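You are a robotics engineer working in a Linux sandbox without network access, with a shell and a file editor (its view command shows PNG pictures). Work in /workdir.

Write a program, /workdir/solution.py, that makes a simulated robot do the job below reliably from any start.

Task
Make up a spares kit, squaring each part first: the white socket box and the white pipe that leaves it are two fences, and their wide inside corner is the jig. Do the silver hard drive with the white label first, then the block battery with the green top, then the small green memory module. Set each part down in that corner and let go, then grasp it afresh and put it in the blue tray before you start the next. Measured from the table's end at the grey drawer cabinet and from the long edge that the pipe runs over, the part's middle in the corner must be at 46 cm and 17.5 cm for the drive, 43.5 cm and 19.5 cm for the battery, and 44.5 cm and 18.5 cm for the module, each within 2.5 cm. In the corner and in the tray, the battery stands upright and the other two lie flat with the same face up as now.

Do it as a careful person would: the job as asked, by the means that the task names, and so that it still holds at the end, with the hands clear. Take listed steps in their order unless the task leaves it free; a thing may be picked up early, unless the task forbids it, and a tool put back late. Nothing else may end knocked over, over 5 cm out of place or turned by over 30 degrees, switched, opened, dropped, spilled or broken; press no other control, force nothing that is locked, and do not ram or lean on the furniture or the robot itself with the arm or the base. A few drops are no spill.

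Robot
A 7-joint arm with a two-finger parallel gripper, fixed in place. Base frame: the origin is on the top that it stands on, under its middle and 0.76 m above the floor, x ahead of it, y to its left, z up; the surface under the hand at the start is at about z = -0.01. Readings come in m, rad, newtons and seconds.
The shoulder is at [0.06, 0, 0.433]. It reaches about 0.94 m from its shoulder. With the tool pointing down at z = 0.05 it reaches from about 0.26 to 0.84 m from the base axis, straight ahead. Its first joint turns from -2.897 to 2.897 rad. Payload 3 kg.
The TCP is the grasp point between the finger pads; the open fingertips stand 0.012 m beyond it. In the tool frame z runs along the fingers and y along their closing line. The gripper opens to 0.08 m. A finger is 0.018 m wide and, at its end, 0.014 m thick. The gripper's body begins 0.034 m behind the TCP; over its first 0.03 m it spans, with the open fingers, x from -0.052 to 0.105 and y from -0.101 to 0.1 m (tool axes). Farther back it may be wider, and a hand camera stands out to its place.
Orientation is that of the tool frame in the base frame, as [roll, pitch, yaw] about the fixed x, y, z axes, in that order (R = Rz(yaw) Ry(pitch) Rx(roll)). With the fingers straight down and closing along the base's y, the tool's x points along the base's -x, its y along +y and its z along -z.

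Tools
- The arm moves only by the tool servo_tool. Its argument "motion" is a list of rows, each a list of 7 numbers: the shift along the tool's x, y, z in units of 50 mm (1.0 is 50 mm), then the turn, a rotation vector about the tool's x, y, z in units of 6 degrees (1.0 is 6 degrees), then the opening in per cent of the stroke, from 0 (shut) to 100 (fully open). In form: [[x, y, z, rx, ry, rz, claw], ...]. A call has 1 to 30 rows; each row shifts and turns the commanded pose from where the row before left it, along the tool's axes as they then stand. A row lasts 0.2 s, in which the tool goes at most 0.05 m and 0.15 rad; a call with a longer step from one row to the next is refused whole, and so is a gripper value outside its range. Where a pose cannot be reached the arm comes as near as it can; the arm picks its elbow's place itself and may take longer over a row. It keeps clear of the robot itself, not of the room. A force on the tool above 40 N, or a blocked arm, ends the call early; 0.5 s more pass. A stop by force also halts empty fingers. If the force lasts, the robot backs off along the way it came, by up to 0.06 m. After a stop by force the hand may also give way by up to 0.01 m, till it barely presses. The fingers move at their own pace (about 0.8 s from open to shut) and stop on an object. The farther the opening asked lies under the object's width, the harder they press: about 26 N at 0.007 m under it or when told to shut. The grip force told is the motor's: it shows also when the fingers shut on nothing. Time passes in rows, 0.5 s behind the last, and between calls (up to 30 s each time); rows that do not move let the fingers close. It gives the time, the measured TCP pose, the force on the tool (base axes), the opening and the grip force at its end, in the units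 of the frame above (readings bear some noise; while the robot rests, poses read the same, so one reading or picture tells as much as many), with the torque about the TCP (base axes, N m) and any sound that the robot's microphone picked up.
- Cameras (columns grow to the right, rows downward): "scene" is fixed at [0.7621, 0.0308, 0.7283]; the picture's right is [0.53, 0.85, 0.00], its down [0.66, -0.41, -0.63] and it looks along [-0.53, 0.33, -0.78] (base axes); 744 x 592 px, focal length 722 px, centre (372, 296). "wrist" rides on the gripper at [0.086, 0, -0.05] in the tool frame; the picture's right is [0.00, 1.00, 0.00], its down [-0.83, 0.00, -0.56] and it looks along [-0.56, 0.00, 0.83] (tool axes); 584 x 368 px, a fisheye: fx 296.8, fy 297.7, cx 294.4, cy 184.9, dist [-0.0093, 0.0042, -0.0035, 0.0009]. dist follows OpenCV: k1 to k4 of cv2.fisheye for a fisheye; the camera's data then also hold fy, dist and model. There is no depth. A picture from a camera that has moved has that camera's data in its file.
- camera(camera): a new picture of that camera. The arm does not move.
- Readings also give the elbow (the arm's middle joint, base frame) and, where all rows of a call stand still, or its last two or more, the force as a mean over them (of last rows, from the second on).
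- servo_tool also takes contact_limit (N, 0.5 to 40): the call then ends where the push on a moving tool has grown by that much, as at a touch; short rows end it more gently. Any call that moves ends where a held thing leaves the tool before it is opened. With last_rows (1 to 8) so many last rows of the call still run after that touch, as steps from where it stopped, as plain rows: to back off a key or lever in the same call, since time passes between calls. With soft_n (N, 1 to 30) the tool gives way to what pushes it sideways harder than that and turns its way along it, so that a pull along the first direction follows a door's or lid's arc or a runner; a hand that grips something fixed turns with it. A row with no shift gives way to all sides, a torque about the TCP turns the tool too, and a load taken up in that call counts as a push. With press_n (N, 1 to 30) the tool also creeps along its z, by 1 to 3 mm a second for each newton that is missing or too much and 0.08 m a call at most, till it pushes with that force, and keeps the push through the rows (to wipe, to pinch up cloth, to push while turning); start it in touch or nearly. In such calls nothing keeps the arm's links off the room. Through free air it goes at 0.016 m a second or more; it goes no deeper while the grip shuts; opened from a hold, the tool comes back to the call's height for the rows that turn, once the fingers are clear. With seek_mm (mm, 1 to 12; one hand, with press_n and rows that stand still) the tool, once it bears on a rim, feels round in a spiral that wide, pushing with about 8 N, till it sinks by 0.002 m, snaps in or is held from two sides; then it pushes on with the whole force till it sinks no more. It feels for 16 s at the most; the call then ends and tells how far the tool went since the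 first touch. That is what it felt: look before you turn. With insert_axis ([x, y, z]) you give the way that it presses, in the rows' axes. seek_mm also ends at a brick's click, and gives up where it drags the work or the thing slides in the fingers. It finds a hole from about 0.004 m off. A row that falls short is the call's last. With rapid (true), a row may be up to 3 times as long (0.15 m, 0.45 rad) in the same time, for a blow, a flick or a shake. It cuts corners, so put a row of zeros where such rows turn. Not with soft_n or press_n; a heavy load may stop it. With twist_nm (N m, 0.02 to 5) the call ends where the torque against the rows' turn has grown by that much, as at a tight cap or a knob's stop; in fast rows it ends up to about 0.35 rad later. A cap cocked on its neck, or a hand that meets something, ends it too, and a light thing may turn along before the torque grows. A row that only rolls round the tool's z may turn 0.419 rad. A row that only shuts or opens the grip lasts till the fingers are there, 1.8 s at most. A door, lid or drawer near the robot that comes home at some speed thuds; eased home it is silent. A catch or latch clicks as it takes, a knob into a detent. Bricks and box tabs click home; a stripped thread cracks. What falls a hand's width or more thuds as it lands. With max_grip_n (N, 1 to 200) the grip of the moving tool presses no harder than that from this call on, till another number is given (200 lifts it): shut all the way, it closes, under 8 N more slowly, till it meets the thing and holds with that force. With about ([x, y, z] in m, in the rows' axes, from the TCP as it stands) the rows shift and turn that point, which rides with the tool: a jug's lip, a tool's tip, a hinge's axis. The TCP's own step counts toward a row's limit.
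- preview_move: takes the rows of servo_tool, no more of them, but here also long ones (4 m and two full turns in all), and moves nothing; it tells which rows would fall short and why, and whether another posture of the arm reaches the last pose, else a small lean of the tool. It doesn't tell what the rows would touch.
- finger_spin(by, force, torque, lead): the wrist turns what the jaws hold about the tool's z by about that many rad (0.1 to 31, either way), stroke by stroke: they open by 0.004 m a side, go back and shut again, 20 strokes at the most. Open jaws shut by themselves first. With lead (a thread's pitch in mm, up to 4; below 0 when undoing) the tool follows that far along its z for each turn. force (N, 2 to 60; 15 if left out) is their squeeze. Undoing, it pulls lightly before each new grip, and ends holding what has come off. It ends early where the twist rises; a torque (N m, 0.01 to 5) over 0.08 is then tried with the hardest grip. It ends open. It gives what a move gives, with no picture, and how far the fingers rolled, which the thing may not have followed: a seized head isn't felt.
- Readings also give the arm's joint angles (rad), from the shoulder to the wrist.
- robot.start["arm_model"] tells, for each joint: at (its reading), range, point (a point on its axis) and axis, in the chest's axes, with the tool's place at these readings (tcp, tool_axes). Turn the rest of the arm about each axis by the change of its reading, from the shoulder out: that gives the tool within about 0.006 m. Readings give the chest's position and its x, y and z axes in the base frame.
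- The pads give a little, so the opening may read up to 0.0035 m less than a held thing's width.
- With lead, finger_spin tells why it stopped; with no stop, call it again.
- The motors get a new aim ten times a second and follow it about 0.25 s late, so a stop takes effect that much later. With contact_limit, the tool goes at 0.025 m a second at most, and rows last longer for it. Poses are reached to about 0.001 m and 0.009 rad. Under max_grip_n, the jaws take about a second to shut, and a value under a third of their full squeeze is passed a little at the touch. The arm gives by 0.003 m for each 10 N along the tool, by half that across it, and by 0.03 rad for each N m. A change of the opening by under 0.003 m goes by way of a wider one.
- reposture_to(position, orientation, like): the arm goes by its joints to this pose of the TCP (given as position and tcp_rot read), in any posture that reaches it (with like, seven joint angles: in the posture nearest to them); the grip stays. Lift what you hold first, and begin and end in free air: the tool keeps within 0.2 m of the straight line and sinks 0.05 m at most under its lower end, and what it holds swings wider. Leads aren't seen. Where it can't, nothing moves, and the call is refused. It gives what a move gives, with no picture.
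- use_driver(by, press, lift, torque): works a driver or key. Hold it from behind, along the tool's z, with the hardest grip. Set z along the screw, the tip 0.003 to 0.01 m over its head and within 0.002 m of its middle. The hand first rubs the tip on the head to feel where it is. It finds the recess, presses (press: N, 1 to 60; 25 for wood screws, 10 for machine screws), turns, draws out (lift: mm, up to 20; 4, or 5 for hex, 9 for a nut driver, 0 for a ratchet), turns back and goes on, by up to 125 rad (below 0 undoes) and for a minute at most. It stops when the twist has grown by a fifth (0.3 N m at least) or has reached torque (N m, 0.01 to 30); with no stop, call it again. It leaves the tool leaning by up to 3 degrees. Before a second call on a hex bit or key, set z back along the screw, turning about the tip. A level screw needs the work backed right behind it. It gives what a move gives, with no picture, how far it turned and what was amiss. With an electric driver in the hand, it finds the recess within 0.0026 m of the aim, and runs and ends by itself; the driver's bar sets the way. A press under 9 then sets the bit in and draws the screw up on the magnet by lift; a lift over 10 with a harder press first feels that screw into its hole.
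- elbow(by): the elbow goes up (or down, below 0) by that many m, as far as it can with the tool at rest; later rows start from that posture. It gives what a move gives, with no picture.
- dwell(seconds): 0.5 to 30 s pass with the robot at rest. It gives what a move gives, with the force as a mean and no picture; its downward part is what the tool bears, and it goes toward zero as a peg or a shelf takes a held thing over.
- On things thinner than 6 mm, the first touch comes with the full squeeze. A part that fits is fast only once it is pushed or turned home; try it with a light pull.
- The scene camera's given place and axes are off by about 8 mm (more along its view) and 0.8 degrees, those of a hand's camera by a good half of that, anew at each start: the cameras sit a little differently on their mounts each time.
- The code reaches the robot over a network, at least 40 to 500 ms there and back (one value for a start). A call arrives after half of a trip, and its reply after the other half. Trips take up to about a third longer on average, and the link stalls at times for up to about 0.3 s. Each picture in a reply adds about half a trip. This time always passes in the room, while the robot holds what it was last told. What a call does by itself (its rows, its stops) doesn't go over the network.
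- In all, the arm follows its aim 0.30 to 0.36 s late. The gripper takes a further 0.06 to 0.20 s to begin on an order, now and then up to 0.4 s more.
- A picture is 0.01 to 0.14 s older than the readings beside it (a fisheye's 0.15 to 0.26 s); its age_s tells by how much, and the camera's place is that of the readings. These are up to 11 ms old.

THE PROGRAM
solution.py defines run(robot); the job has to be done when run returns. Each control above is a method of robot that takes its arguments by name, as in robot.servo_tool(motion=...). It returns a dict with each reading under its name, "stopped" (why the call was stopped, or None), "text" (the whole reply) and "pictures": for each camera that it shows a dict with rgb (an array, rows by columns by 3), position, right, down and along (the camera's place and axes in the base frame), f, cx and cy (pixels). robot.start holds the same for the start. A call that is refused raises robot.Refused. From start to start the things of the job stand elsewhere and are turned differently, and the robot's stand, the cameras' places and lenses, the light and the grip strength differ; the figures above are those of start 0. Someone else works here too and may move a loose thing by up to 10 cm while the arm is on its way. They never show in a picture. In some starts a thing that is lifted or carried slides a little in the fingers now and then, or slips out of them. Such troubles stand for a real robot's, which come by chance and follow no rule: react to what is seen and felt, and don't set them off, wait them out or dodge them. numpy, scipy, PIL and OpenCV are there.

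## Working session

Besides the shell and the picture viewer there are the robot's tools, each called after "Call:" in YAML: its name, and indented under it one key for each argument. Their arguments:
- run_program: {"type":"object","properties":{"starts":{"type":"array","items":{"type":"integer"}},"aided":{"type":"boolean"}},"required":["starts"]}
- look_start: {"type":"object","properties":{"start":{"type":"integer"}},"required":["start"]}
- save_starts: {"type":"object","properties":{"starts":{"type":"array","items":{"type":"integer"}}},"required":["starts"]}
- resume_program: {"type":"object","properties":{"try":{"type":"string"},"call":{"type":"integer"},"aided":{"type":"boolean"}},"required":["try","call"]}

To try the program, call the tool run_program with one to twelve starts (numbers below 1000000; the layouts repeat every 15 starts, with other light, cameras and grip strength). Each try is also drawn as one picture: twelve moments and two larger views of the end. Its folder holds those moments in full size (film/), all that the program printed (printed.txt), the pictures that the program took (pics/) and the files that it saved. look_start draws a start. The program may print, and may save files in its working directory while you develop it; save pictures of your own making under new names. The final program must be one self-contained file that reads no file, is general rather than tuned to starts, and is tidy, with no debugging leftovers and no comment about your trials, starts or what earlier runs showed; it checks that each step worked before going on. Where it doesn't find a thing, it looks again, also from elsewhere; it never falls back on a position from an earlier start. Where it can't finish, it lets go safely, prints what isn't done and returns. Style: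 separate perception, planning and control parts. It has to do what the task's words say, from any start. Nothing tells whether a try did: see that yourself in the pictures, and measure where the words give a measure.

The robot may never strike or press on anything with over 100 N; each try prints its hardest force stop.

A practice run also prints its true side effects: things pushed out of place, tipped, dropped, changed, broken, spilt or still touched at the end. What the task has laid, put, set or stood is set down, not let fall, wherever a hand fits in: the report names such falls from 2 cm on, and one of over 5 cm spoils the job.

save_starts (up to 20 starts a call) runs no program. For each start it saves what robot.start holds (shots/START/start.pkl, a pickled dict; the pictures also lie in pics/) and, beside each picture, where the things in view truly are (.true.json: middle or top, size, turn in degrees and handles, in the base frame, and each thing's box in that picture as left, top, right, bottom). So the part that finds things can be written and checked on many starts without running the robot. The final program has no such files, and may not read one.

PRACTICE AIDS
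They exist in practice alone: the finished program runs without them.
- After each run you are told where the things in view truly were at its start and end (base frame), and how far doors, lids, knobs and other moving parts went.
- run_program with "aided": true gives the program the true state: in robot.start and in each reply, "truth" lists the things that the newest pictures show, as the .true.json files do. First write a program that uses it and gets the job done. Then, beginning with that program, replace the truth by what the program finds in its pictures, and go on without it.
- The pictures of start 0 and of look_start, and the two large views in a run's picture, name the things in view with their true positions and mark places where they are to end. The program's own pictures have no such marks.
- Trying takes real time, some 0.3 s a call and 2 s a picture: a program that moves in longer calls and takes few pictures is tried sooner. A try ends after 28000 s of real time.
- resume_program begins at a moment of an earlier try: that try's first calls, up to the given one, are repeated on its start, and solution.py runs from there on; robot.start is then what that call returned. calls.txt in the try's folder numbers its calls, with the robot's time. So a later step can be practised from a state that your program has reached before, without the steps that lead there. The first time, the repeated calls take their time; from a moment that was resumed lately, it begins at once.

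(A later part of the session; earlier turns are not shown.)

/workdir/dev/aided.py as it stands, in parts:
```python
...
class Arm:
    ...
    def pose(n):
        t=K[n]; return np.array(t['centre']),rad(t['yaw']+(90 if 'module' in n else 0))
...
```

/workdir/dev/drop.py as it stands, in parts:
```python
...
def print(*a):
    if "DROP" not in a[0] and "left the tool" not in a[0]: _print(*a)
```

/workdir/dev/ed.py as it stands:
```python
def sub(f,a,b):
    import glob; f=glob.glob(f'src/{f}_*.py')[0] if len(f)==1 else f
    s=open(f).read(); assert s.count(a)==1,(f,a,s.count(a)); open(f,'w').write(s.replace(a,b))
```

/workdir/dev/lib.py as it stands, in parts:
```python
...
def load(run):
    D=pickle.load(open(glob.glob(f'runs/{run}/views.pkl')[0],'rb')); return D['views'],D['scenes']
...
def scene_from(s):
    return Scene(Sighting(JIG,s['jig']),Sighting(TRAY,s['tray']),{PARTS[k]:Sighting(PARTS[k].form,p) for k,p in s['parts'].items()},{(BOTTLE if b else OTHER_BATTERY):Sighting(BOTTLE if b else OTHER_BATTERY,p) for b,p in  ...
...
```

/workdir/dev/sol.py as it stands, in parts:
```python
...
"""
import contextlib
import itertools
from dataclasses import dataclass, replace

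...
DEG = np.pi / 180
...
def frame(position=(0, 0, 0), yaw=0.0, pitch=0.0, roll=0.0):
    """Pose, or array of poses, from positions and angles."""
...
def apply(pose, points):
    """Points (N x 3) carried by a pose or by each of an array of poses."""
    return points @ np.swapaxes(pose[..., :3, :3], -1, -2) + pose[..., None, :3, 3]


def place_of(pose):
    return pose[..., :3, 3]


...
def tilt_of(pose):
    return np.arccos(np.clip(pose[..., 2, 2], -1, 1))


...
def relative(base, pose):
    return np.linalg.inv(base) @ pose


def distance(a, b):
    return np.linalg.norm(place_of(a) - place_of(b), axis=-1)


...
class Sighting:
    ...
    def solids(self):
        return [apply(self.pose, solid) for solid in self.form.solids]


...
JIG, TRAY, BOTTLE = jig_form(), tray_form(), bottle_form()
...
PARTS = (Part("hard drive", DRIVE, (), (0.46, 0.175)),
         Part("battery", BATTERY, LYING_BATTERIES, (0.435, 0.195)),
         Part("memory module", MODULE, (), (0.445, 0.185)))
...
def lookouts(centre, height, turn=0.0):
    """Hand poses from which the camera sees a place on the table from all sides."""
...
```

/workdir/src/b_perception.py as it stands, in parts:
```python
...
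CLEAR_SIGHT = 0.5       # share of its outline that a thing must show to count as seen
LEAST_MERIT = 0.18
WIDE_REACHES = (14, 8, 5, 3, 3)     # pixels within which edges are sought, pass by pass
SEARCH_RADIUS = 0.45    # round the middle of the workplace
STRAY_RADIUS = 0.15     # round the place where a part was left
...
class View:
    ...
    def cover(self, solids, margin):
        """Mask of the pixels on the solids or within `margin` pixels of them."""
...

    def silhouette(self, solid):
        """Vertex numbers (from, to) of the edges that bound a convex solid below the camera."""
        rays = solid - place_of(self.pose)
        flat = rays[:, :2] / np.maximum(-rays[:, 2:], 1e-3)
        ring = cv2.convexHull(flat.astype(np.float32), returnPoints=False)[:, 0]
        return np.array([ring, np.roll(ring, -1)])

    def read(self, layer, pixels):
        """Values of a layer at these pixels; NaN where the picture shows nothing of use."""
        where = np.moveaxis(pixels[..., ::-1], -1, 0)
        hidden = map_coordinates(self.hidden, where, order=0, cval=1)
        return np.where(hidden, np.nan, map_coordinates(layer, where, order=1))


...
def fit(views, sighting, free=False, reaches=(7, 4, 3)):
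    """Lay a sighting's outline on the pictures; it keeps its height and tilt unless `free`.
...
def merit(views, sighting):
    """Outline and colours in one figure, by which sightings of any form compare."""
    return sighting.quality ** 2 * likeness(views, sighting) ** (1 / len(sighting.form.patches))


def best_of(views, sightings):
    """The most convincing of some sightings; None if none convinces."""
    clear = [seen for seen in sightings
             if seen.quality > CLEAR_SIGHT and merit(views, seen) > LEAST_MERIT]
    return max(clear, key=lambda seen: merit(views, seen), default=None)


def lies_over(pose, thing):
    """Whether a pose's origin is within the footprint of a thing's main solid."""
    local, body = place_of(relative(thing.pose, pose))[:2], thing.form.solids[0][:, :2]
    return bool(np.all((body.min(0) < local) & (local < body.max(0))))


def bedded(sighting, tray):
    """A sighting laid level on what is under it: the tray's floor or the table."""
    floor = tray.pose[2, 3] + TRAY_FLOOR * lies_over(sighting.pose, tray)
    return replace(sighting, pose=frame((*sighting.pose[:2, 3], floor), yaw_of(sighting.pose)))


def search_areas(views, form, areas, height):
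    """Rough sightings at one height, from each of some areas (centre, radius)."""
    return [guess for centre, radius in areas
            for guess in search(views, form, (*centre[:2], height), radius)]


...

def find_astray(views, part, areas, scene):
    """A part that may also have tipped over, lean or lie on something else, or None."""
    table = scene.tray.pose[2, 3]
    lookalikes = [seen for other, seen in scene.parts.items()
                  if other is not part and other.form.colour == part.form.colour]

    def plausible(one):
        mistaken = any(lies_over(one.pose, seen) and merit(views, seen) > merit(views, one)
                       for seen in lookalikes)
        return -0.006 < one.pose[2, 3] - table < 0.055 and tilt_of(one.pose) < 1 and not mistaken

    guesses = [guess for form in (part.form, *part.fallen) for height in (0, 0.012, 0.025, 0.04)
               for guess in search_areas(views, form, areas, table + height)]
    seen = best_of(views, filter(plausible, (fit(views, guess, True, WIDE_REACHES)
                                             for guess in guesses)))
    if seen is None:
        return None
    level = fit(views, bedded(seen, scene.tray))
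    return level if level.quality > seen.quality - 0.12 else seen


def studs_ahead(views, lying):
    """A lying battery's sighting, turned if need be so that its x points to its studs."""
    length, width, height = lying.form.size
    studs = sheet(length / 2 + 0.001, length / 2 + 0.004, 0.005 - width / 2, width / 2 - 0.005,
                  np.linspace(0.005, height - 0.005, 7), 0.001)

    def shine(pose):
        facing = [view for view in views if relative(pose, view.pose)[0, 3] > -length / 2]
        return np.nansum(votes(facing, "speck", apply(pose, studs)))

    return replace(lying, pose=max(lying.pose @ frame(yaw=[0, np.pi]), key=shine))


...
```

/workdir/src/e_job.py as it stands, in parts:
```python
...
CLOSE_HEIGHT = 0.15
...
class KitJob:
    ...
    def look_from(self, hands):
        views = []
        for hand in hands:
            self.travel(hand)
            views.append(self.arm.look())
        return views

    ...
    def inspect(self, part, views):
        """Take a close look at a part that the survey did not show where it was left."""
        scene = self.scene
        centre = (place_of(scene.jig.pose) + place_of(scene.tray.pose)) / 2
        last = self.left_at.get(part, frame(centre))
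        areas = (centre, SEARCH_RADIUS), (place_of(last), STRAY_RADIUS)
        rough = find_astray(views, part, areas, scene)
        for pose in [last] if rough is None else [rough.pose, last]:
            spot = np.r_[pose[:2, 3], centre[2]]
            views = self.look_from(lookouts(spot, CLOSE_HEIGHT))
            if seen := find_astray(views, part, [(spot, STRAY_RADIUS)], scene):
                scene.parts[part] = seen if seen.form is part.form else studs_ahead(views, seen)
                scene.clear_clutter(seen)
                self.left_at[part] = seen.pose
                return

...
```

View /workdir/dev/m1.png

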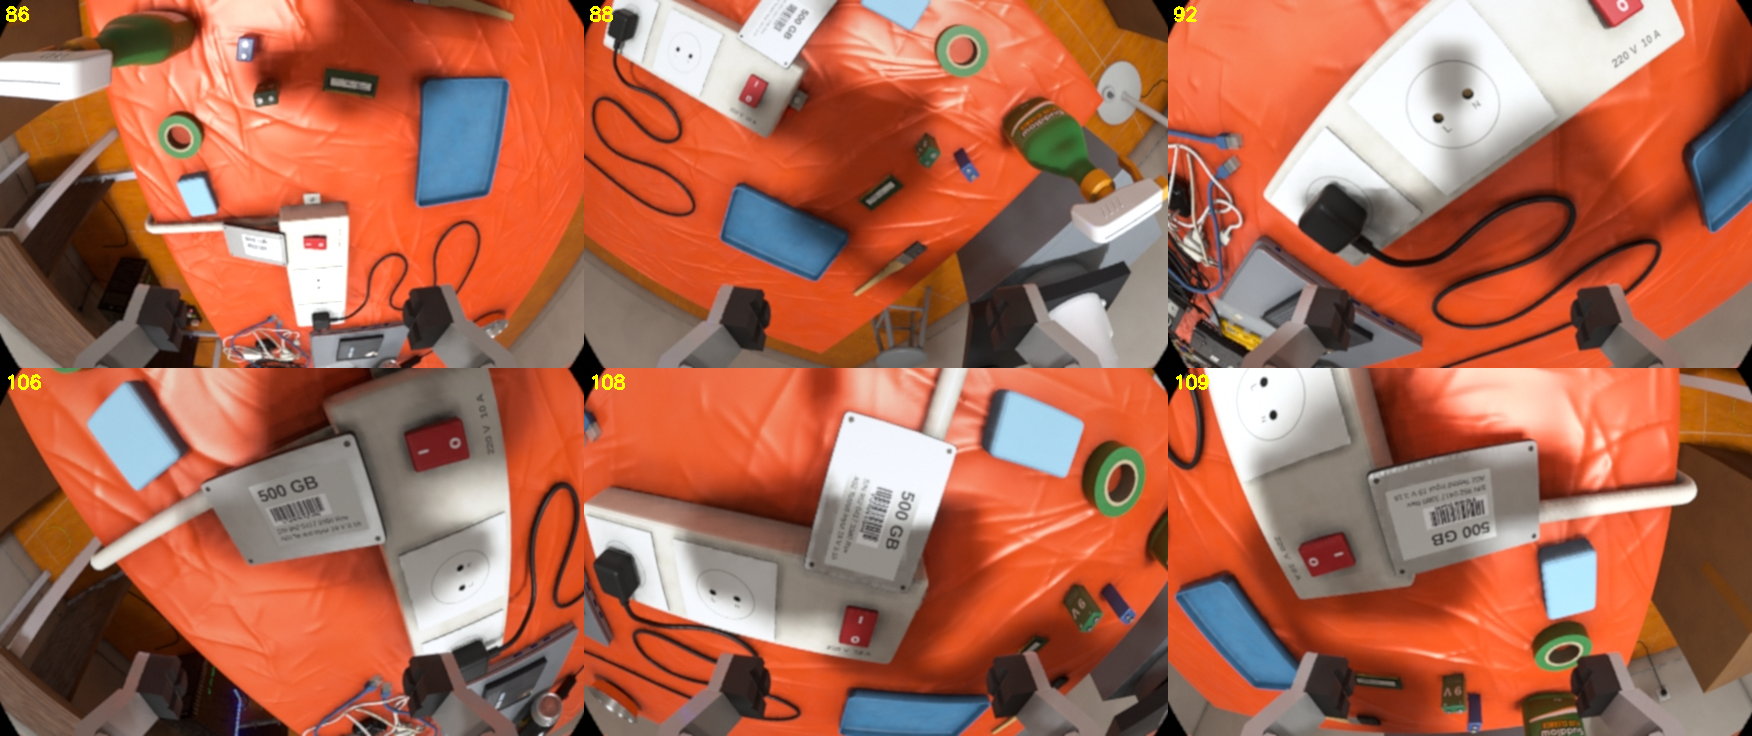

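```bash
cd /workdir && python3 - <<'EOF'
import sys; sys.path.insert(0,'dev')
from ed import sub
sub('a','import contextlib\n','import contextlib\nimport copy\n')
sub('b','''    def silhouette(self, solid):
''','''    def blind_to(self, solids):
        view = copy.copy(self)
        view.hidden = self.hidden | self.cover(solids, 2)
        return view

    def silhouette(self, solid):
''')
sub('b','''LEAST_MERIT = 0.18
''','''LEAST_MERIT = 0.18
SURE_MERIT = 0.45       # asked of a part that is far from where it was left
''')
s=open('src/b_perception.py').read()
a=s.index('def find_astray'); b=s.index('def studs_ahead')
s=s[:a]+'''def find_astray(views, part, areas, scene, last):
    """A part that may also have tipped over, lean or lie on something else, or None.

    `last` is the pose at which it was left, if that is known.
    """
    table = scene.tray.pose[2, 3]
    if part.form.colour == JIG.colour:
        views = [view.blind_to(scene.jig.solids()) for view in views]
    lookalikes = [seen for other, seen in scene.parts.items()
                  if other is not part and other.form.colour == part.form.colour]

    def plausible(one):
        far = last is not None and distance(one.pose, last) > 1.5 * STRAY_RADIUS
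        rivals = [merit(views, seen) for seen in lookalikes if lies_over(one.pose, seen)]
        return (-0.006 < one.pose[2, 3] - table < 0.055 and tilt_of(one.pose) < 60 * DEG
                and merit(views, one) > max([far * SURE_MERIT, *rivals]))

    fits = (fit(views, guess, True, WIDE_REACHES)
            for form in (part.form, *part.fallen) for height in (0, 0.012, 0.025, 0.04)
            for guess in search_areas(views, form, areas, table + height))
    seen = best_of(views, filter(plausible, fits))
    if seen is None:
        return None
    level = fit(views, bedded(seen, scene.tray))
    return level if level.quality > seen.quality - 0.12 else seen


'''+s[b:]
open('src/b_perception.py','w').write(s)
s=open('src/e_job.py').read()
a=s.index('        last = self.left_at.get(part, frame(centre))'); b=s.index('                scene.parts[part] = seen if')
s=s[:a]+'''        last = self.left_at.get(part)
        spots = [centre if last is None else place_of(last)]
        areas = (centre, SEARCH_RADIUS), (spots[0], STRAY_RADIUS)
        if rough := find_astray(views, part, areas, scene, last):
            spots.insert(0, place_of(rough.pose))
        for spot in spots:
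            views = self.look_from(lookouts(np.r_[spot[:2], centre[2]], CLOSE_HEIGHT))
            if seen := find_astray(views, part, [(spot, STRAY_RADIUS)], scene, last):
'''+s[b:]
open('src/e_job.py','w').write(s)
EOF
cat > dev/t24.py <<'EOF'
# re-run find_astray for the drive on logged events near the jig
from lib import *
import re,sol
for r in sorted(sum([glob.glob(f'runs/{a}*') for a in sys.argv[1:]],[])):
    ev=[(int(m[1]),m[2]) for m in re.finditer(r'ASTRAY pic(\d+) (drive7.*|None.*)',open(r+'/log.txt').read())]
    if not ev: continue
    V,S=load(r[5:])
    for n,old in ev:
        s=[s for s in S if s['n']<=n][-1]; sc=scene_from(s); ds=V[n-5:n]
        t=[t for d in V[:n] for t in d['truth'] if t['name']=='spare hard drive'][-1]; c=np.array(t['centre'])
        loc=place_of(relative(s['jig'],frame(c)))
        if not(-.11<loc[0]<.1 and loc[1]<.12): continue
        vs=[view(d) for d in ds]; centre=(place_of(s['jig'])+place_of(s['tray']))/2
        areas=[(c,STRAY_RADIUS)]+[(centre,SEARCH_RADIUS)]*(s['n']==n)
        x=find_astray(vs,PARTS[0],areas,sc,frame(c+(.03,0,.05)))
        bl=[v.blind_to(sc.jig.solids()) for v in vs]
        print(r[5:],n,'S' if s['n']==n else 'c',(loc*1000).round(),'tilt',t['tilt'],'| old',' '.join(re.findall(r' [qm]\d\.\d+| t\d+',old)),'| new',x and f"{((apply(x.pose,np.array([[0,0,.0035]]))[0]-c)*1000).round()} t{tilt_of(x.pose)/DEG:.0f} q{x.quality:.2f} m{merit(bl,x):.2f}",flush=True)
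EOF
(OMP_NUM_THREADS=1 python3 dev/t24.py 022 > dev/o1.txt 2>&1 &  sleep 2; OMP_NUM_THREADS=1 python3 dev/t24.py 021 > dev/o2.txt 2>&1; wait); cat dev/o1.txt dev/o2.txt | cut -c5-140
```

```text
start17 56 S [-101.   45.    5.] tilt 2 | old  t0  q0.89  m0.66 | new [ 1. -0. -1.] t0 q0.90 m0.67
start17 61 c [-101.   45.    5.] tilt 2 | old  t1  q0.90  m0.73 | new [ 1. -1.  1.] t1 q0.90 m0.74
start17 67 S [ 66. -54.   4.] tilt 0 | old  t0  q0.80  m0.53 | new [ 1. -0. -0.] t0 q1.00 m0.88
start17 72 c [ 66. -54.   4.] tilt 0 | old  t0  q0.80  m0.50 | new [ 0. -0.  1.] t1 q0.97 m0.78
start17 80 S [ 68. -55.   4.] tilt 0 | old  t0  q0.82  m0.55 | new [ 1. -1. -0.] t0 q1.00 m0.88
start17 85 c [ 68. -55.   4.] tilt 0 | old  t0  q0.81  m0.52 | new [ 0. -1. -0.] t0 q0.87 m0.62
start17 105 S [-25. -60.  16.] tilt 15 | old  t15  q0.76  m0.51 | new [ 0.  0. -1.] t14 q0.80 m0.53
start17 110 c [-25. -60.  16.] tilt 15 | old  t15  q0.77  m0.51 | new [0. 0. 0.] t15 q0.82 m0.58
start17 116 S [ 59. -94.   4.] tilt 0 | old  t0  q0.99  m0.92 | new [ 1. -1. -0.] t0 q1.00 m0.94
start17 121 c [ 59. -94.   4.] tilt 0 | old  t0  q0.91  m0.76 | new [ 0. -1. -0.] t0 q0.91 m0.76
start25 20 S [-89. 108.   4.] tilt 0 | old  t0  q0.96  m0.86 | new [ 0.  0. -0.] t0 q0.97 m0.88
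start25 25 c [-89. 108.   4.] tilt 0 | old  t0  q0.90  m0.78 | new [-0.  0. -0.] t0 q0.91 m0.78
start25 31 S [-10. -42.  34.] tilt 15 | old  t24  q0.51  m0.20 | new [-0. -1.  1.] t16 q0.97 m0.79
start25 36 c [-10. -42.  34.] tilt 15 | old  t15  q0.71  m0.43 | new [-0. -0. -0.] t15 q0.92 m0.75
start25 42 S [ 35. -56.  10.] tilt 11 | old  t0  q0.45  m0.16 | new [-2. -1. -0.] t10 q1.00 m0.78
start25 47 c [ 35. -56.  10.] tilt 11 | old  t11  q0.67  m0.32 | new [ 1. -1. -0.] t11 q0.95 m0.70
start25 53 S [ 47. -56.   4.] tilt 0 | old  t0  q0.83  m0.54 | new [ 0. -1. -0.] t0 q1.00 m0.80
start25 58 c [ 47. -56.   4.] tilt 0 | old  t0  q0.91  m0.68 | new [ 0. -0. -0.] t0 q0.92 m0.71
start25 64 S [ 62. -61.   4.] tilt 0 | old  t0  q0.94  m0.80 | new [-0. -0. -0.] t0 q1.00 m0.89
start25 69 c [ 62. -61.   4.] tilt 0 | old  t0  q0.91  m0.76 | new [-1.  0. -0.] t0 q0.92 m0.76
start25 90 S [ 16. -42.  33.] tilt 16 | old  t0  q0.51  m0.19 | new [-1. -1.  0.] t16 q1.00 m0.84
start25 95 c [ 16. -42.  33.] tilt 16 | old  t0  q0.46  m0.15 | new [-1.  1.  1.] t15 q0.90 m0.66
start25 105 S [ 16. -42.  33.] tilt 16 | old  t16  q0.66  m0.36 | new [-1.  0. -1.] t16 q0.99 m0.83
start25 110 c [ 16. -42.  33.] tilt 16 | old  t16  q0.65  m0.35 | new [-0. -0. -0.] t16 q0.97 m0.81
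start26 20 S [-103.   26.    5.] tilt 2 | old  t0  q0.94  m0.83 | new [-0.  1. -1.] t0 q0.96 m0.86
start26 25 c [-103.   26.    5.] tilt 2 | old  t2  q0.95  m0.85 | new [0. 0. 1.] t2 q0.95 m0.85
start26 46 S [-65. -36.   4.] tilt 0 | old  t0  q0.96  m0.80 | new [-0.  0. -0.] t0 q0.94 m0.77
start26 51 c [-65. -36.   4.] tilt 0 | old  t0  q0.93  m0.76 | new [-0. -0. -0.] t0 q0.94 m0.76
start26 57 S [-90. -37.   4.] tilt 0 | old  t0  q0.96  m0.87 | new [-1.  1. -0.] t0 q0.96 m0.87
start26 62 c [-90. -37.   4.] tilt 0 | old  t0  q0.97  m0.90 | new [-0.  1. -0.] t0 q0.97 m0.90
start26 68 S [-92. -37.   4.] tilt 0 | old  t0  q0.98  m0.90 | new [-0.  0. -0.] t0 q0.98 m0.90
start26 73 c [-92. -37.   4.] tilt 0 | old  t0  q0.97  m0.90 | new [-0. -0. -0.] t0 q0.97 m0.90
start26 92 S [-66. -21.   4.] tilt 0 | old  t0  q1.00  m0.88 | new [-0.  0. -0.] t0 q1.00 m0.85
start26 97 c [-66. -21.   4.] tilt 0 | old  t0  q0.93  m0.77 | new [ 0. -0. -0.] t0 q0.97 m0.81
start26 103 S [-93. -30.   4.] tilt 0 | old  t0  q1.00  m0.96 | new [-1.  1. -0.] t0 q1.00 m0.96
start26 108 c [-93. -30.   4.] tilt 0 | old  t0  q0.98  m0.92 | new [-1.  0. -0.] t0 q0.98 m0.92
start28 22 S [ -7. -47.  33.] tilt 15 | old  t15  q0.76  m0.48 | new [-0. -0.  0.] t15 q0.96 m0.77
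start28 27 c [ -7. -47.  33.] tilt 15 | old  t15  q0.76  m0.49 | new [-0. -0. -0.] t15 q0.93 m0.75
start28 52 S [-91.  89.   4.] tilt 0 | old  t0  q0.91  m0.78 | new [ 0. -0. -0.] t0 q0.91 m0.78
start28 57 c [-91.  89.   4.] tilt 0 | old  t0  q0.90  m0.74 | new [ 0.  0. -0.] t0 q0.90 m0.74
start28 65 S [ 48. -53.   4.] tilt 0 | old  t0  q0.85  m0.57 | new [-0. -1. -0.] t0 q1.00 m0.81
start28 70 c [ 48. -53.   4.] tilt 0 | old  t0  q0.82  m0.57 | new [-0.  0. -0.] t0 q0.96 m0.77
start28 76 S [ 60. -55.   4.] tilt 0 | old  t0  q0.89  m0.67 | new [ 0. -1. -0.] t0 q1.00 m0.88
start28 81 c [ 60. -55.   4.] tilt 0 | old  t0  q0.82  m0.59 | new [ 0.  0. -0.] t0 q0.86 m0.65
start29 33 S [-78. -23.   4.] tilt 0 | old  t0  q1.00  m0.96 | new [-1. -0. -0.] t0 q1.00 m0.95
start29 38 c [-78. -23.   4.] tilt 0 | old  t0  q0.94  m0.85 | new [-1. -0. -0.] t0 q0.94 m0.85
start29 44 S [-96. -24.   4.] tilt 0 | old  t0  q1.00  m0.98 | new [-1. -1. -0.] t0 q1.00 m0.98
start29 49 c [-96. -24.   4.] tilt 0 | old  t0  q0.94  m0.87 | new [-1. -1. -0.] t0 q0.94 m0.87
start37 20 S [-87. -25.   4.] tilt 0 | old  t0  q0.99  m0.93 | new [ 0.  0. -0.] t0 q0.99 m0.92
start37 25 c [-87. -25.   4.] tilt 0 | old  t0  q0.94  m0.84 | new [ 0.  0. -0.] t0 q0.93 m0.83
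start30 33 S [-110.   87.    4.] tilt 0 | old  t0  q0.94  m0.83 | new [ 0. -1. -0.] t0 q0.94 m0.83
start30 38 c [-110.   87.    4.] tilt 0 | old  t0  q0.98  m0.91 | new [ 0. -1. -0.] t0 q0.98 m0.91
start31 20 S [-99. 102.   4.] tilt 0 | old  t0  q0.95  m0.85 | new [ 1. -0. -0.] t0 q0.95 m0.83
start31 25 c [-99. 102.   4.] tilt 0 | old  t0  q0.90  m0.76 | new [ 0.  0. -0.] t0 q0.90 m0.75
start31 31 S [-73. -32.   4.] tilt 0 | old  t0  q0.95  m0.83 | new [ 0. -0. -0.] t0 q0.95 m0.82
start31 36 c [-73. -32.   4.] tilt 0 | old  t0  q0.82  m0.60 | new [-0.  0. -0.] t0 q0.82 m0.61
start31 42 S [-96. -20.   4.] tilt 0 | old  t0  q0.96  m0.89 | new [ 0. -1. -0.] t0 q0.96 m0.89
start31 47 c [-96. -20.   4.] tilt 0 | old  t0  q0.85  m0.68 | new [-0.  0. -0.] t0 q0.85 m0.68
start31 55 S [ 66. -54.   4.] tilt 0 | old  t0  q0.88  m0.66 | new [ 1. -1. -0.] t0 q1.00 m0.88
start31 60 c [ 66. -54.   4.] tilt 0 | old  t0  q0.75  m0.50 | new [ 0.  0. -0.] t0 q0.89 m0.68
start32 31 S [ 58. -54.   4.] tilt 0 | old  t0  q0.82  m0.56 | new [ 0.  0. -0.] t0 q1.00 m0.86
start32 36 c [ 58. -54.   4.] tilt 0 | old  t0  q0.91  m0.73 | new [ 0. -0. -0.] t0 q0.98 m0.86
start33 31 S [-103.  -11.    4.] tilt 0 | old  t0  q1.00  m0.97 | new [-0.  1. -1.] t0 q1.00 m0.97
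start33 36 c [-103.  -11.    4.] tilt 0 | old  t0  q0.91  m0.80 | new [-0.  1. -1.] t0 q0.91 m0.80
start33 42 S [-50. -40.  26.] tilt 25 | old  t24  q0.86  m0.67 | new [-0.  1. -0.] t24 q0.97 m0.84
start33 47 c [-50. -40.  26.] tilt 25 | old  t25  q0.83  m0.62 | new [-0.  0.  1.] t25 q0.98 m0.88
start33 53 S [-75. -33.   4.] tilt 0 | old  t0  q1.00  m0.91 | new [ 0.  0. -1.] t0 q1.00 m0.90
start33 58 c [-75. -33.   4.] tilt 0 | old  t0  q0.88  m0.70 | new [ 0. -0. -1.] t0 q0.92 m0.76
start35 20 S [-81.  31.  26.] tilt 22 | old  t22  q0.88  m0.68 | new [-1. -1. -0.] t22 q0.95 m0.82
start35 25 c [-81.  31.  26.] tilt 22 | old  t22  q0.87  m0.66 | new [-1. -0. -1.] t22 q0.98 m0.85
start35 31 S [-96.  55.   5.] tilt 2 | old  t0  q0.88  m0.71 | new [-1. -0. -1.] t0 q0.90 m0.75
start35 36 c [-96.  55.   5.] tilt 2 | old  t0  q0.80  m0.59 | new [-1. -0. -1.] t0 q0.82 m0.62
start35 42 S [ 36. -67.  13.] tilt 10 | old  t10  q0.79  m0.54 | new [-1.  0. -0.] t10 q0.98 m0.84
start35 47 c [ 36. -67.  13.] tilt 10 | old  t11  q0.87  m0.70 | new [-1.  0. -1.] t11 q0.99 m0.88
start35 53 S [ 69. -69.   4.] tilt 0 | old  t0  q0.97  m0.88 | new [-0.  0. -0.] t0 q1.00 m0.94
start35 58 c [ 69. -69.   4.] tilt 0 | old  t0  q0.93  m0.84 | new [-0.  0. -0.] t0 q0.93 m0.83
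start38 20 S [-73. -12.  26.] tilt 27 | old  t28  q0.86  m0.68 | new [ 0. -1. -0.] t27 q0.97 m0.89
start38 25 c [-73. -12.  26.] tilt 27 | old  t27  q0.86  m0.65 | new [ 0. -0. -0.] t27 q0.98 m0.87
```

```bash
cd /workdir; for s in 25 26 17 39 29; do echo == $s; grep -B2 -A3 "SETBACK in work the fingers do not" runs/022_start$s/log.txt | sed 's/ q \[.*//' | grep -v SETBACK | cut -c1-100; done; grep -B8 "c136\] DRAG" runs/022_start17/log.txt | sed 's/ q \[.*\]//' | cut -c1-150
```

```text
== 25
[668 c324]    . reposture_to 0  [0.4969, 0.317, 0.0589] F [-0.5, 0.0, -1.4] gap 0.0695
[670 c325]    . reposture_to 0  [0.4545, 0.3729, 0.0212] F [-1.2, 0.5, 0.2] gap 0.06
[671 c326]    . dwell 0  [0.4545, 0.3727, 0.021] F [1.3, 0.0, -0.4] gap 0.0
[672 c327]    . servo_tool 13 20 [0.4546, 0.3727, 0.021] F [0.0, 0.6, -0.2] gap 0.0
[672 c327] STOP stopped in row 1: the held thing left the tool; the commanded pose is now the measur
== 26
[263 c136]    . reposture_to 0  [0.2014, 0.5657, 0.0696] F [0.5, -0.4, -2.0] gap 0.0692
[264 c137]    . reposture_to 0  [0.2602, 0.5588, 0.0705] F [0.0, 0.1, 0.2] gap 0.0597
[266 c138]    . dwell 0  [0.2603, 0.5587, 0.07] F [0.3, 0.2, -0.4] gap 0.0002
[267 c139]    . servo_tool 13 20 [0.2602, 0.5584, 0.0697] F [0.5, 0.2, 0.0] gap 0.0002
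[267 c139] STOP stopped in row 1: the held thing left the tool; the commanded pose is now the measur
== 17
[557 c297]    . reposture_to 0  [0.1483, 0.5732, 0.0685] F [0.2, -0.1, -1.0] gap 0.0694
[559 c298]    . reposture_to 0  [0.0866, 0.5782, 0.068] F [0.2, 0.3, 0.4] gap 0.0649
[560 c299]    . dwell 0  [0.0867, 0.5782, 0.0678] F [0.0, -0.4, -0.2] gap 0.0001
[561 c300]    . servo_tool 13 20 [0.0867, 0.5782, 0.0679] F [0.3, -0.2, -0.5] gap 0.0001
[561 c300] STOP stopped in row 1: the held thing left the tool; the commanded pose is now the measur
--
[847 c449]    . servo_tool 6 3 [0.3051, 0.1894, 0.0302] F [-0.4, -0.1, -1.2] gap 0.068
[850 c450]    . servo_tool 23 3 [0.3055, 0.1898, 0.0234] F [-1.3, 0.5, 0.1] gap 0.0167
[851 c451]    . dwell 0  [0.3054, 0.1898, 0.0236] F [-0.2, 1.0, 0.1] gap 0.0
[854 c452]    . servo_tool 13 20 [0.3048, 0.1891, 0.0825] F [0.5, 0.6, 0.6] gap 0.0
[857 c453]    . servo_tool 3  [0.3049, 0.1891, 0.0826] F [-0.6, 0.9, 0.5] gap 0.0799
--
[1278 c675]    . reposture_to 0  [0.3147, 0.5183, 0.0576] F [-0.3, -0.2, -1.0] gap 0.0167
[1279 c676]    . reposture_to 0  [0.2588, 0.5409, 0.0579] F [-0.8, 0.7, 0.3] gap 0.0067
[1281 c677]    . dwell 0  [0.2588, 0.5409, 0.0578] F [0.4, 0.9, 0.1] gap 0.0058
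[1282 c678]    . servo_tool 30 3 [0.2586, 0.5408, 0.0578] F [0.7, 1.5, 0.3] gap 0.0058
[1284 c679]    . servo_tool 3  [0.2589, 0.5402, 0.0576] F [-0.9, -0.4, 0.3] gap 0.016
== 39
[470 c206]    . reposture_to 0  [0.4282, 0.3754, 0.0484] F [-0.9, 0.6, -0.1] gap 0.0174
[472 c207]    . reposture_to 0  [0.4476, 0.3568, 0.0484] F [0.0, -0.1, -0.2] gap 0.0063
[473 c208]    . dwell 0  [0.4475, 0.357, 0.0483] F [-0.3, -0.4, -0.6] gap 0.0063
[475 c209]    . servo_tool 30 3 [0.4476, 0.357, 0.0481] F [1.1, 0.4, 0.8] gap 0.0063
[477 c210]    . servo_tool 3  [0.4476, 0.357, 0.0481] F [0.2, -0.5, 0.4] gap 0.0161
== 29
[451 c252]    . reposture_to 0  [0.5185, -0.1395, 0.059] F [0.0, -0.5, -0.4] gap 0.0691
[452 c253]    . reposture_to 0  [0.5275, -0.0679, 0.0193] F [0.1, 0.1, -0.1] gap 0.0597
[454 c254]    . dwell 0  [0.5268, -0.0678, 0.0186] F [0.6, 0.5, -1.3] gap 0.0
[454 c255]    . servo_tool 13 20 [0.5268, -0.0678, 0.0187] F [0.7, 0.6, -0.4] gap 0.0
[454 c255] STOP stopped in row 1: the held thing left the tool; the commanded pose is now the measur
[244 c129]    . servo_tool 1  [0.2873, 0.4239, 0.0724] F [0.9, -0.3, -0.4] gap 0.08 
[245 c130]    . dwell 0  [0.2874, 0.4239, 0.0724] F [-0.3, 0.3, -0.5] gap 0.08 
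[245 c131] LOOK pic27 drive7 [0.287 0.425 0.   ] y90 t0 q1.00 err [ 0.4 -0.4] 0d tilt 0 m0.90 moved 0.6
[247 c132]    . servo_tool 1  [0.2874, 0.4238, 0.0724] F [-0.3, -0.2, 0.2] gap 0.08 
[250 c133]    . servo_tool 12 3 [0.288, 0.4268, 0.0282] F [0.5, -0.4, 0.1] gap 0.08 
[253 c134]    . servo_tool 19 3 [0.2874, 0.4252, 0.0192] F [0.5, 0.3, 0.8] gap 0.08 stopped in row 11: the force on the tool changed by as much 
[255 c135]    . servo_tool 7  [0.2882, 0.4263, 0.0785] F [0.3, 0.8, 0.0] gap 0.08 
[257 c136]    . servo_tool 3  [0.2881, 0.4263, 0.0789] F [0.2, 0.6, -0.3] gap 0.08 
[257 c136] DRAG [0.2874 0.4246 0.0196] [ 0.    -0.016  0.   ]
```

```bash
cd /workdir && wc -l src/*.py && cat src/d_control.py
```

```text
  239 src/a_models.py
  423 src/b_perception.py
  358 src/c_planning.py
   96 src/d_control.py
  293 src/e_job.py
 1409 total
# ======================================================================================
# Control
# ======================================================================================

ROW_SHIFT, ROW_TURN, MOST_ROWS = 0.05, 6 * DEG, 30      # units and limit of servo_tool


class Arm:
    """The robot's controls in terms of the hand's frame."""

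    def __init__(self, robot):
        self.robot = robot
        self.mount = np.eye(4)      # correction of the hand camera's given pose
        self.pause()
        self.opening = self.gap

    def _note(self, reply):
        """Keep a reply's readings; returns why the call ended early, if it did."""
        roll, pitch, yaw = reply["tcp_rot"]
        self.pose = frame(reply["position"], yaw, pitch, roll) @ HAND_TO_TOOL
        self.gap = reply["finger_gap"]
        return reply["stopped"]

    def _servo(self, steps, **guard):
        claw = np.clip(100 * self.opening / STROKE, 0, 100)
        rows = np.c_[steps, np.full(len(steps), claw)].tolist()
        for first in range(0, len(rows), MOST_ROWS):
            stop = self._note(self.robot.servo_tool(motion=rows[first:first + MOST_ROWS], **guard))
            if stop:
                return stop
        return None

    def _steps(self, goal, stride):
        """Rows, without the opening, that lead straight to a hand pose."""
        move = relative(self.pose @ HAND_TO_TOOL, goal @ HAND_TO_TOOL)
        turn = Rotation.from_matrix(move[:3, :3]).as_rotvec()
        count = int(max(distance(self.pose, goal) / stride, np.linalg.norm(turn) / 0.1)) + 1
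        shifts = Rotation.from_rotvec(np.outer(np.arange(count), -turn / count)).apply(place_of(move))
        return np.c_[shifts / ROW_SHIFT, np.tile(turn / ROW_TURN, (count, 1))] / count

    def pause(self):
        self._note(self.robot.dwell(seconds=0.5))

    def set_opening(self, opening):
        self.opening = opening
        self._servo(np.zeros((3, 6)))

    def shut(self):
        """Close the fingers gently till they meet something, then with all their force."""
        self.opening = 0
        for force in (7, 200):
            self._servo(np.zeros((3, 6)), max_grip_n=force)

    def glide(self, goal, stride=0.015):
        """Go in a straight line."""
        if stop := self._servo(self._steps(goal, stride)):
            raise Setback(stop)

    def feel(self, goal, stride=0.001, force=3):
        """Creep towards a pose; returns whether a touch ended the move."""
        return bool(self._servo(self._steps(goal, stride), contact_limit=force))

    def drag(self, shift):
        """Press lightly on what the fingertips touch and draw it along."""
        steps = np.r_[np.zeros((4, 6)), self._steps(shifted(self.pose, shift), 0.003)]
        if stop := self._servo(steps, press_n=4):
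            raise Setback(stop)

    def move(self, goal):
        """Go by the joints, which keeps the arm upright; straight if that will do or has to."""
        shift = np.linalg.norm((goal - self.pose)[:2, 3])
        if shift < 0.004 and np.abs(goal - self.pose)[:3, :3].max() < 0.05:
            self.glide(goal)
            return
        angles = Rotation.from_matrix((goal @ HAND_TO_TOOL)[:3, :3]).as_euler("xyz")
        try:
            reply = self.robot.reposture_to(position=place_of(goal).tolist(),
                                            orientation=angles.tolist(),
                                            like=posture(goal)[0].tolist())
        except self.robot.Refused:
            self.glide(goal)
            return
        if stop := self._note(reply):
            raise Setback(stop)

    def look(self, held=()):
        """A view from the hand camera, blind to the fingers and to the solids they hold."""
        self.pause()
        picture = self.robot.camera(camera="wrist")["pictures"]["wrist"]
        return View(picture, self.mount,
                    [apply(self.pose, solid) for solid in (*finger_solids(self.gap), *held)])

    def overview(self):
        return View(self.robot.camera(camera="scene")["pictures"]["scene"])
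```

```bash
cd /workdir && cat src/e_job.py
```

```text
# ======================================================================================
# The job
# ======================================================================================

SURVEY_HEIGHT = 0.31        # over the table, and over all that stands on it
CLOSE_HEIGHT = 0.15
MOST_ROUNDS = 60
MOST_SETBACKS = 9           # in a row


class KitJob:
    """Works in rounds: survey the table, then do what the first unfinished part needs."""

    def __init__(self, robot):
        self.arm = Arm(robot)
        self.scene = None
        self.left_at = {}           # Part: pose at which it was last seen well or let go
        self.packed = set()         # parts that were squared and then put in the tray
        self.grip = None            # by which the part in the fingers was taken
        self.setbacks = 0           # since a part was last picked up

    def work(self):
        """One round. Returns whether its survey showed the kit complete."""
        if self.scene is None:
            self.get_bearings()
        views = self.survey()
        for part in PARTS:
            if not self.is_located(part):
                self.inspect(part, views)
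        for part in PARTS:
            if not self.is_located(part):
                raise Setback(f"the {part.name} is not in sight")
            if not self.scene.in_tray(part):
                self.packed.discard(part)
            if part not in self.packed:
                self.advance(part)
                return False
        return True

    def advance(self, part):
        """Square and pack a part, or first bring it into a state in which that can be done."""
        try:
            if self.scene.rests_well(part):
                self.square_and_pack(part)
            else:
                self.transfer(part, spare_places)
        except Cramped:
            if self.scene.parts[part].form is BATTERY:      # it would tip if it were dragged
                self.transfer(part, spare_places)
            else:
                self.drag(part)

    def square_and_pack(self, part):
        self.transfer(part, jig_places)
        self.confirm(part)
        if not self.scene.in_jig(part):
            raise Setback(f"the {part.name} does not sit square in the corner")
        self.transfer(part, tray_places)
        self.packed.add(part)

    # ---- Looking ----

    def look_from(self, hands):
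        views = []
        for hand in hands:
            self.travel(hand)
            views.append(self.arm.look())
        return views

    def find_workplace(self):
        """A rough place between jig and tray, by the fixed camera or by a sweep of the hand's."""
        if self.setbacks % 2 == 0:
            views = [self.arm.overview()]
        else:
            yaws = azimuth_of(place_of(self.arm.pose)) + np.array([-50, -25, 0, 25, 50]) * DEG
            views = self.look_from(frame(SHOULDER, yaws) @ frame((0.45, 0, 0)))
        found = [guess for form in (JIG, TRAY)
                 for guess in search(views, form, SHOULDER * (1, 1, 0), 0.95, 1)]
        if not found:
            raise Setback("neither the jig nor the tray is in sight")
        return np.mean([place_of(guess.pose) for guess in found], axis=0)

    def get_bearings(self):
        """Find the jig, feel the table's height and calibrate the hand camera."""
        arm = self.arm
        arm.glide(frame((*arm.pose[:2, 3], SURVEY_HEIGHT + 0.03), yaw_of(arm.pose)))
        centre = self.find_workplace()
        views = self.look_from(lookouts(centre, SURVEY_HEIGHT))
        things = [guess for form in (JIG, TRAY)
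                  for guess in search(views, form, centre, SEARCH_RADIUS, 1)]
        if len(things) < 2:
            raise Setback("the jig or the tray is not in sight")
        mount, (jig, _) = calibrate(views, things, np.eye(4))
        if fit(views, jig).quality < CLEAR_SIGHT:
            raise Setback("the jig is not in clear sight")
        scene = read_scene(views, jig, centre, {}, {})

        # So far the table was taken to be at z = 0, and the mount has made up for that.
        spot = shifted(touch_pose(scene), (views[0].given - views[0].pose)[2, 3] * UP)
        views += self.look_from(shifted(spot, np.outer([SURVEY_HEIGHT - 0.02, 0.17, 0.09], UP)))
        blocked = arm.feel(shifted(spot, 0.02 * UP), stride=0.004)
        if blocked or not arm.feel(shifted(spot, -0.025 * UP)):
            raise Setback("the table is not felt where it was seen")
        rise = (arm.pose[2, 3] - FINGERTIP) * UP
        arm.glide(hover(arm.pose))
        things = [replace(thing, pose=shifted(thing.pose, rise))
                  for thing in (scene.jig, scene.tray, *scene.parts.values())]
        mount = relative(views[0].given, shifted(views[0].given @ mount, rise))
        arm.mount, (jig, *_) = calibrate(views, things, mount)
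        self.scene = read_scene(views, jig, centre, {}, {})
        self.left_at = {part: seen.pose for part, seen in self.scene.parts.items()
                        if seen.quality > 0.7}

    def survey(self):
        """Read the scene afresh; each setback changes where it is viewed from."""
        scene = self.scene
        centre = np.mean([place_of(thing.pose) for thing in scene.things()], axis=0)
        focus = (centre, place_of(scene.jig.pose), place_of(scene.tray.pose))[self.setbacks // 2 % 3]
        turn = (0, 15 * DEG, -20 * DEG)[self.setbacks % 3]
        views = self.look_from(lookouts(focus, SURVEY_HEIGHT, turn))
        self.scene = read_scene(views, scene.jig, centre, self.left_at, scene.bystanders)
        return views

    def is_located(self, part):
        """Whether the scene has a part where it was let go or last seen well."""
        return (part in self.scene.parts and part in self.left_at
                and distance(self.scene.parts[part].pose, self.left_at[part]) < 0.006)

    def inspect(self, part, views):
        """Take a close look at a part that the survey did not show where it was left."""
        scene = self.scene
        centre = (place_of(scene.jig.pose) + place_of(scene.tray.pose)) / 2
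        last = self.left_at.get(part)
        spots = [centre if last is None else place_of(last)]
        areas = (centre, SEARCH_RADIUS), (spots[0], STRAY_RADIUS)
        if rough := find_astray(views, part, areas, scene, last):
            spots.insert(0, place_of(rough.pose))
        for spot in spots:
            views = self.look_from(lookouts(np.r_[spot[:2], centre[2]], CLOSE_HEIGHT))
            if seen := find_astray(views, part, [(spot, STRAY_RADIUS)], scene, last):
                scene.parts[part] = seen if seen.form is part.form else studs_ahead(views, seen)
                scene.clear_clutter(seen)
                self.left_at[part] = seen.pose
                return

    def confirm(self, part):
        """Check from where the hand hovers that a part is where it is thought to be."""
        views = [self.arm.look()]
        seen = fit(views, self.scene.parts[part], reaches=WIDE_REACHES)
        if merit(views, seen) < 0.12:
            raise Setback(f"the {part.name} is not where it was")
        self.scene.parts[part] = seen
        return seen

    # ---- Moving ----

    def travel(self, goal):
        """Take the empty hand to a pose, or over it where things stand close.

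        Till the scene is known, the hand keeps above all things and goes straight.
        """
        route = [goal]
        if self.scene is not None:
            route = plan_route(Terrain(self.scene), self.arm.pose, goal, finger_points(STROKE),
                               headroom=0.02, margin=0.026, hop=0.16)
        self.follow(route)

    def aim(self, part, hand):
        """Hover over a hand pose planned for a part; returns it as set right by a look."""
        planned = self.scene.parts[part].pose
        self.travel(hover(hand))
        self.follow([hover(hand)])
        return self.confirm(part).pose @ relative(planned, hand)

    def follow(self, route):
        for waypoint in route:
            if np.abs(waypoint - self.arm.pose).max() > 0.002:
                self.arm.move(waypoint)
            if self.grip is not None:
                self.confirm_grip()

    def confirm_grip(self):
        if abs(self.arm.gap - self.grip.width) > 0.005:
            raise Setback("the fingers do not hold the part by its sides")

    def transfer(self, part, places):
        """Pick a part up, set it down at the best of some places and let go."""
        terrain, seen = Terrain(self.scene, part), self.scene.parts[part]
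        grip, place = plan_transfer(terrain, seen, *places(self.scene, part))
        goal = place @ np.linalg.inv(grip.held)
        load = np.r_[finger_points(grip.width), apply(grip.held, filling(seen.form, 0.008))]
        self.pick_up(self.aim(part, grip.hand), grip)
        try:
            self.follow(plan_route(terrain, self.arm.pose, goal, load, 0.012 + 0.6 * grip.bite))
            if lies_over(place, self.scene.tray):
                self.confirm_tray([apply(grip.held, solid) for solid in seen.form.solids])
            self.set_down(goal, grip)
        except Setback:
            self.left_at[part] = self.arm.pose
            raise
        self.scene.parts[part], self.left_at[part] = replace(seen, pose=place), place

    def confirm_tray(self, held):
        if agreement([self.arm.look(held)], self.scene.tray) < 0.8:
            raise Setback("the tray is not where it was")

    def pick_up(self, hand, grip):
        arm = self.arm
        arm.opening = grip.opening
        arm.glide(hover(hand))
        blocked = arm.feel(shifted(hand, (grip.bite + 0.008) * UP), stride=0.004)
        if not blocked:
            arm.feel(shifted(hand, -0.003 * UP))
        if arm.pose[2, 3] > hand[2, 3] + max(0.003, grip.bite / 2):
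            self.withdraw()
            raise Cramped("the fingers met something on the way down")
        arm.shut()
        self.grip = replace(grip, hand=arm.pose)
        self.confirm_grip()
        self.setbacks = 0

    def set_down(self, goal, grip):
        """Lower the part till it is felt to rest, which is early if it slid in the fingers."""
        arm = self.arm
        leeway = 0.004 + grip.bite
        touched = (arm.pose[2, 3] > goal[2, 3] + leeway + 0.008
                   and arm.feel(shifted(goal, (leeway + 0.004) * UP), stride=0.003))
        touched = touched or arm.feel(shifted(goal, -0.008 * UP))
        self.confirm_grip()
        if not touched or arm.pose[2, 3] > goal[2, 3] + leeway:
            raise Setback("the part does not come to rest at its place")
        self.release()

    def release(self):
        arm = self.arm
        arm.set_opening(min(arm.gap + PLAY, STROKE))
        self.grip = None
        self.withdraw()

    def withdraw(self):
        self.arm.glide(hover(self.arm.pose), stride=0.01)
        self.arm.set_opening(STROKE)

    def drag(self, part):
        """Draw a hemmed-in part into the open with the fingertips."""
        arm = self.arm
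        hand, shift = plan_drag(self.scene, part)
        hand = self.aim(part, hand)
        arm.set_opening(DRAG_OPENING)
        blocked = arm.feel(shifted(hand, 0.015 * UP), stride=0.004)
        if blocked or not arm.feel(shifted(hand, -0.008 * UP)):
            raise Setback(f"the {part.name} is not felt where it was seen")
        arm.drag(shift)
        self.left_at[part] = shifted(self.scene.parts[part].pose, shift)
        self.withdraw()

    def free_the_hand(self):
        """After a setback, get the hand empty, open and up.

        A part that is still held goes back to where it was taken, or straight down if it slid.
        """
        arm = self.arm
        arm.pause()
        if self.grip is None or arm.gap < 0.001:
            self.grip = None
            arm.feel(hover(arm.pose), stride=0.005, force=20)
            arm.set_opening(STROKE)
            return
        load = sheet(-0.06, 0.06, -0.05, 0.05, -0.04, 0.008)
        try:
            self.confirm_grip()
            self.follow(plan_route(Terrain(self.scene), arm.pose, self.grip.hand, load, 0.005))
        finally:
            arm.feel(shifted(arm.pose, (self.scene.jig.pose - arm.pose)[2, 3] * UP))
            self.release()


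def run(robot):
    job = KitJob(robot)
    for _ in range(MOST_ROUNDS):
        try:
            if job.work():
                print("The kit is complete: all three parts were squared and are in the tray.")
                return
        except (Setback, robot.Refused) as setback:
            print(f"Setback: {setback}")
            job.setbacks += 1
            with contextlib.suppress(Setback, robot.Refused):
                job.free_the_hand()
            if job.setbacks == MOST_SETBACKS:
                break
    missing = [part.name for part in PARTS if part not in job.packed]
    print("Not done:", ", ".join(missing) or "the final check of the tray")
```

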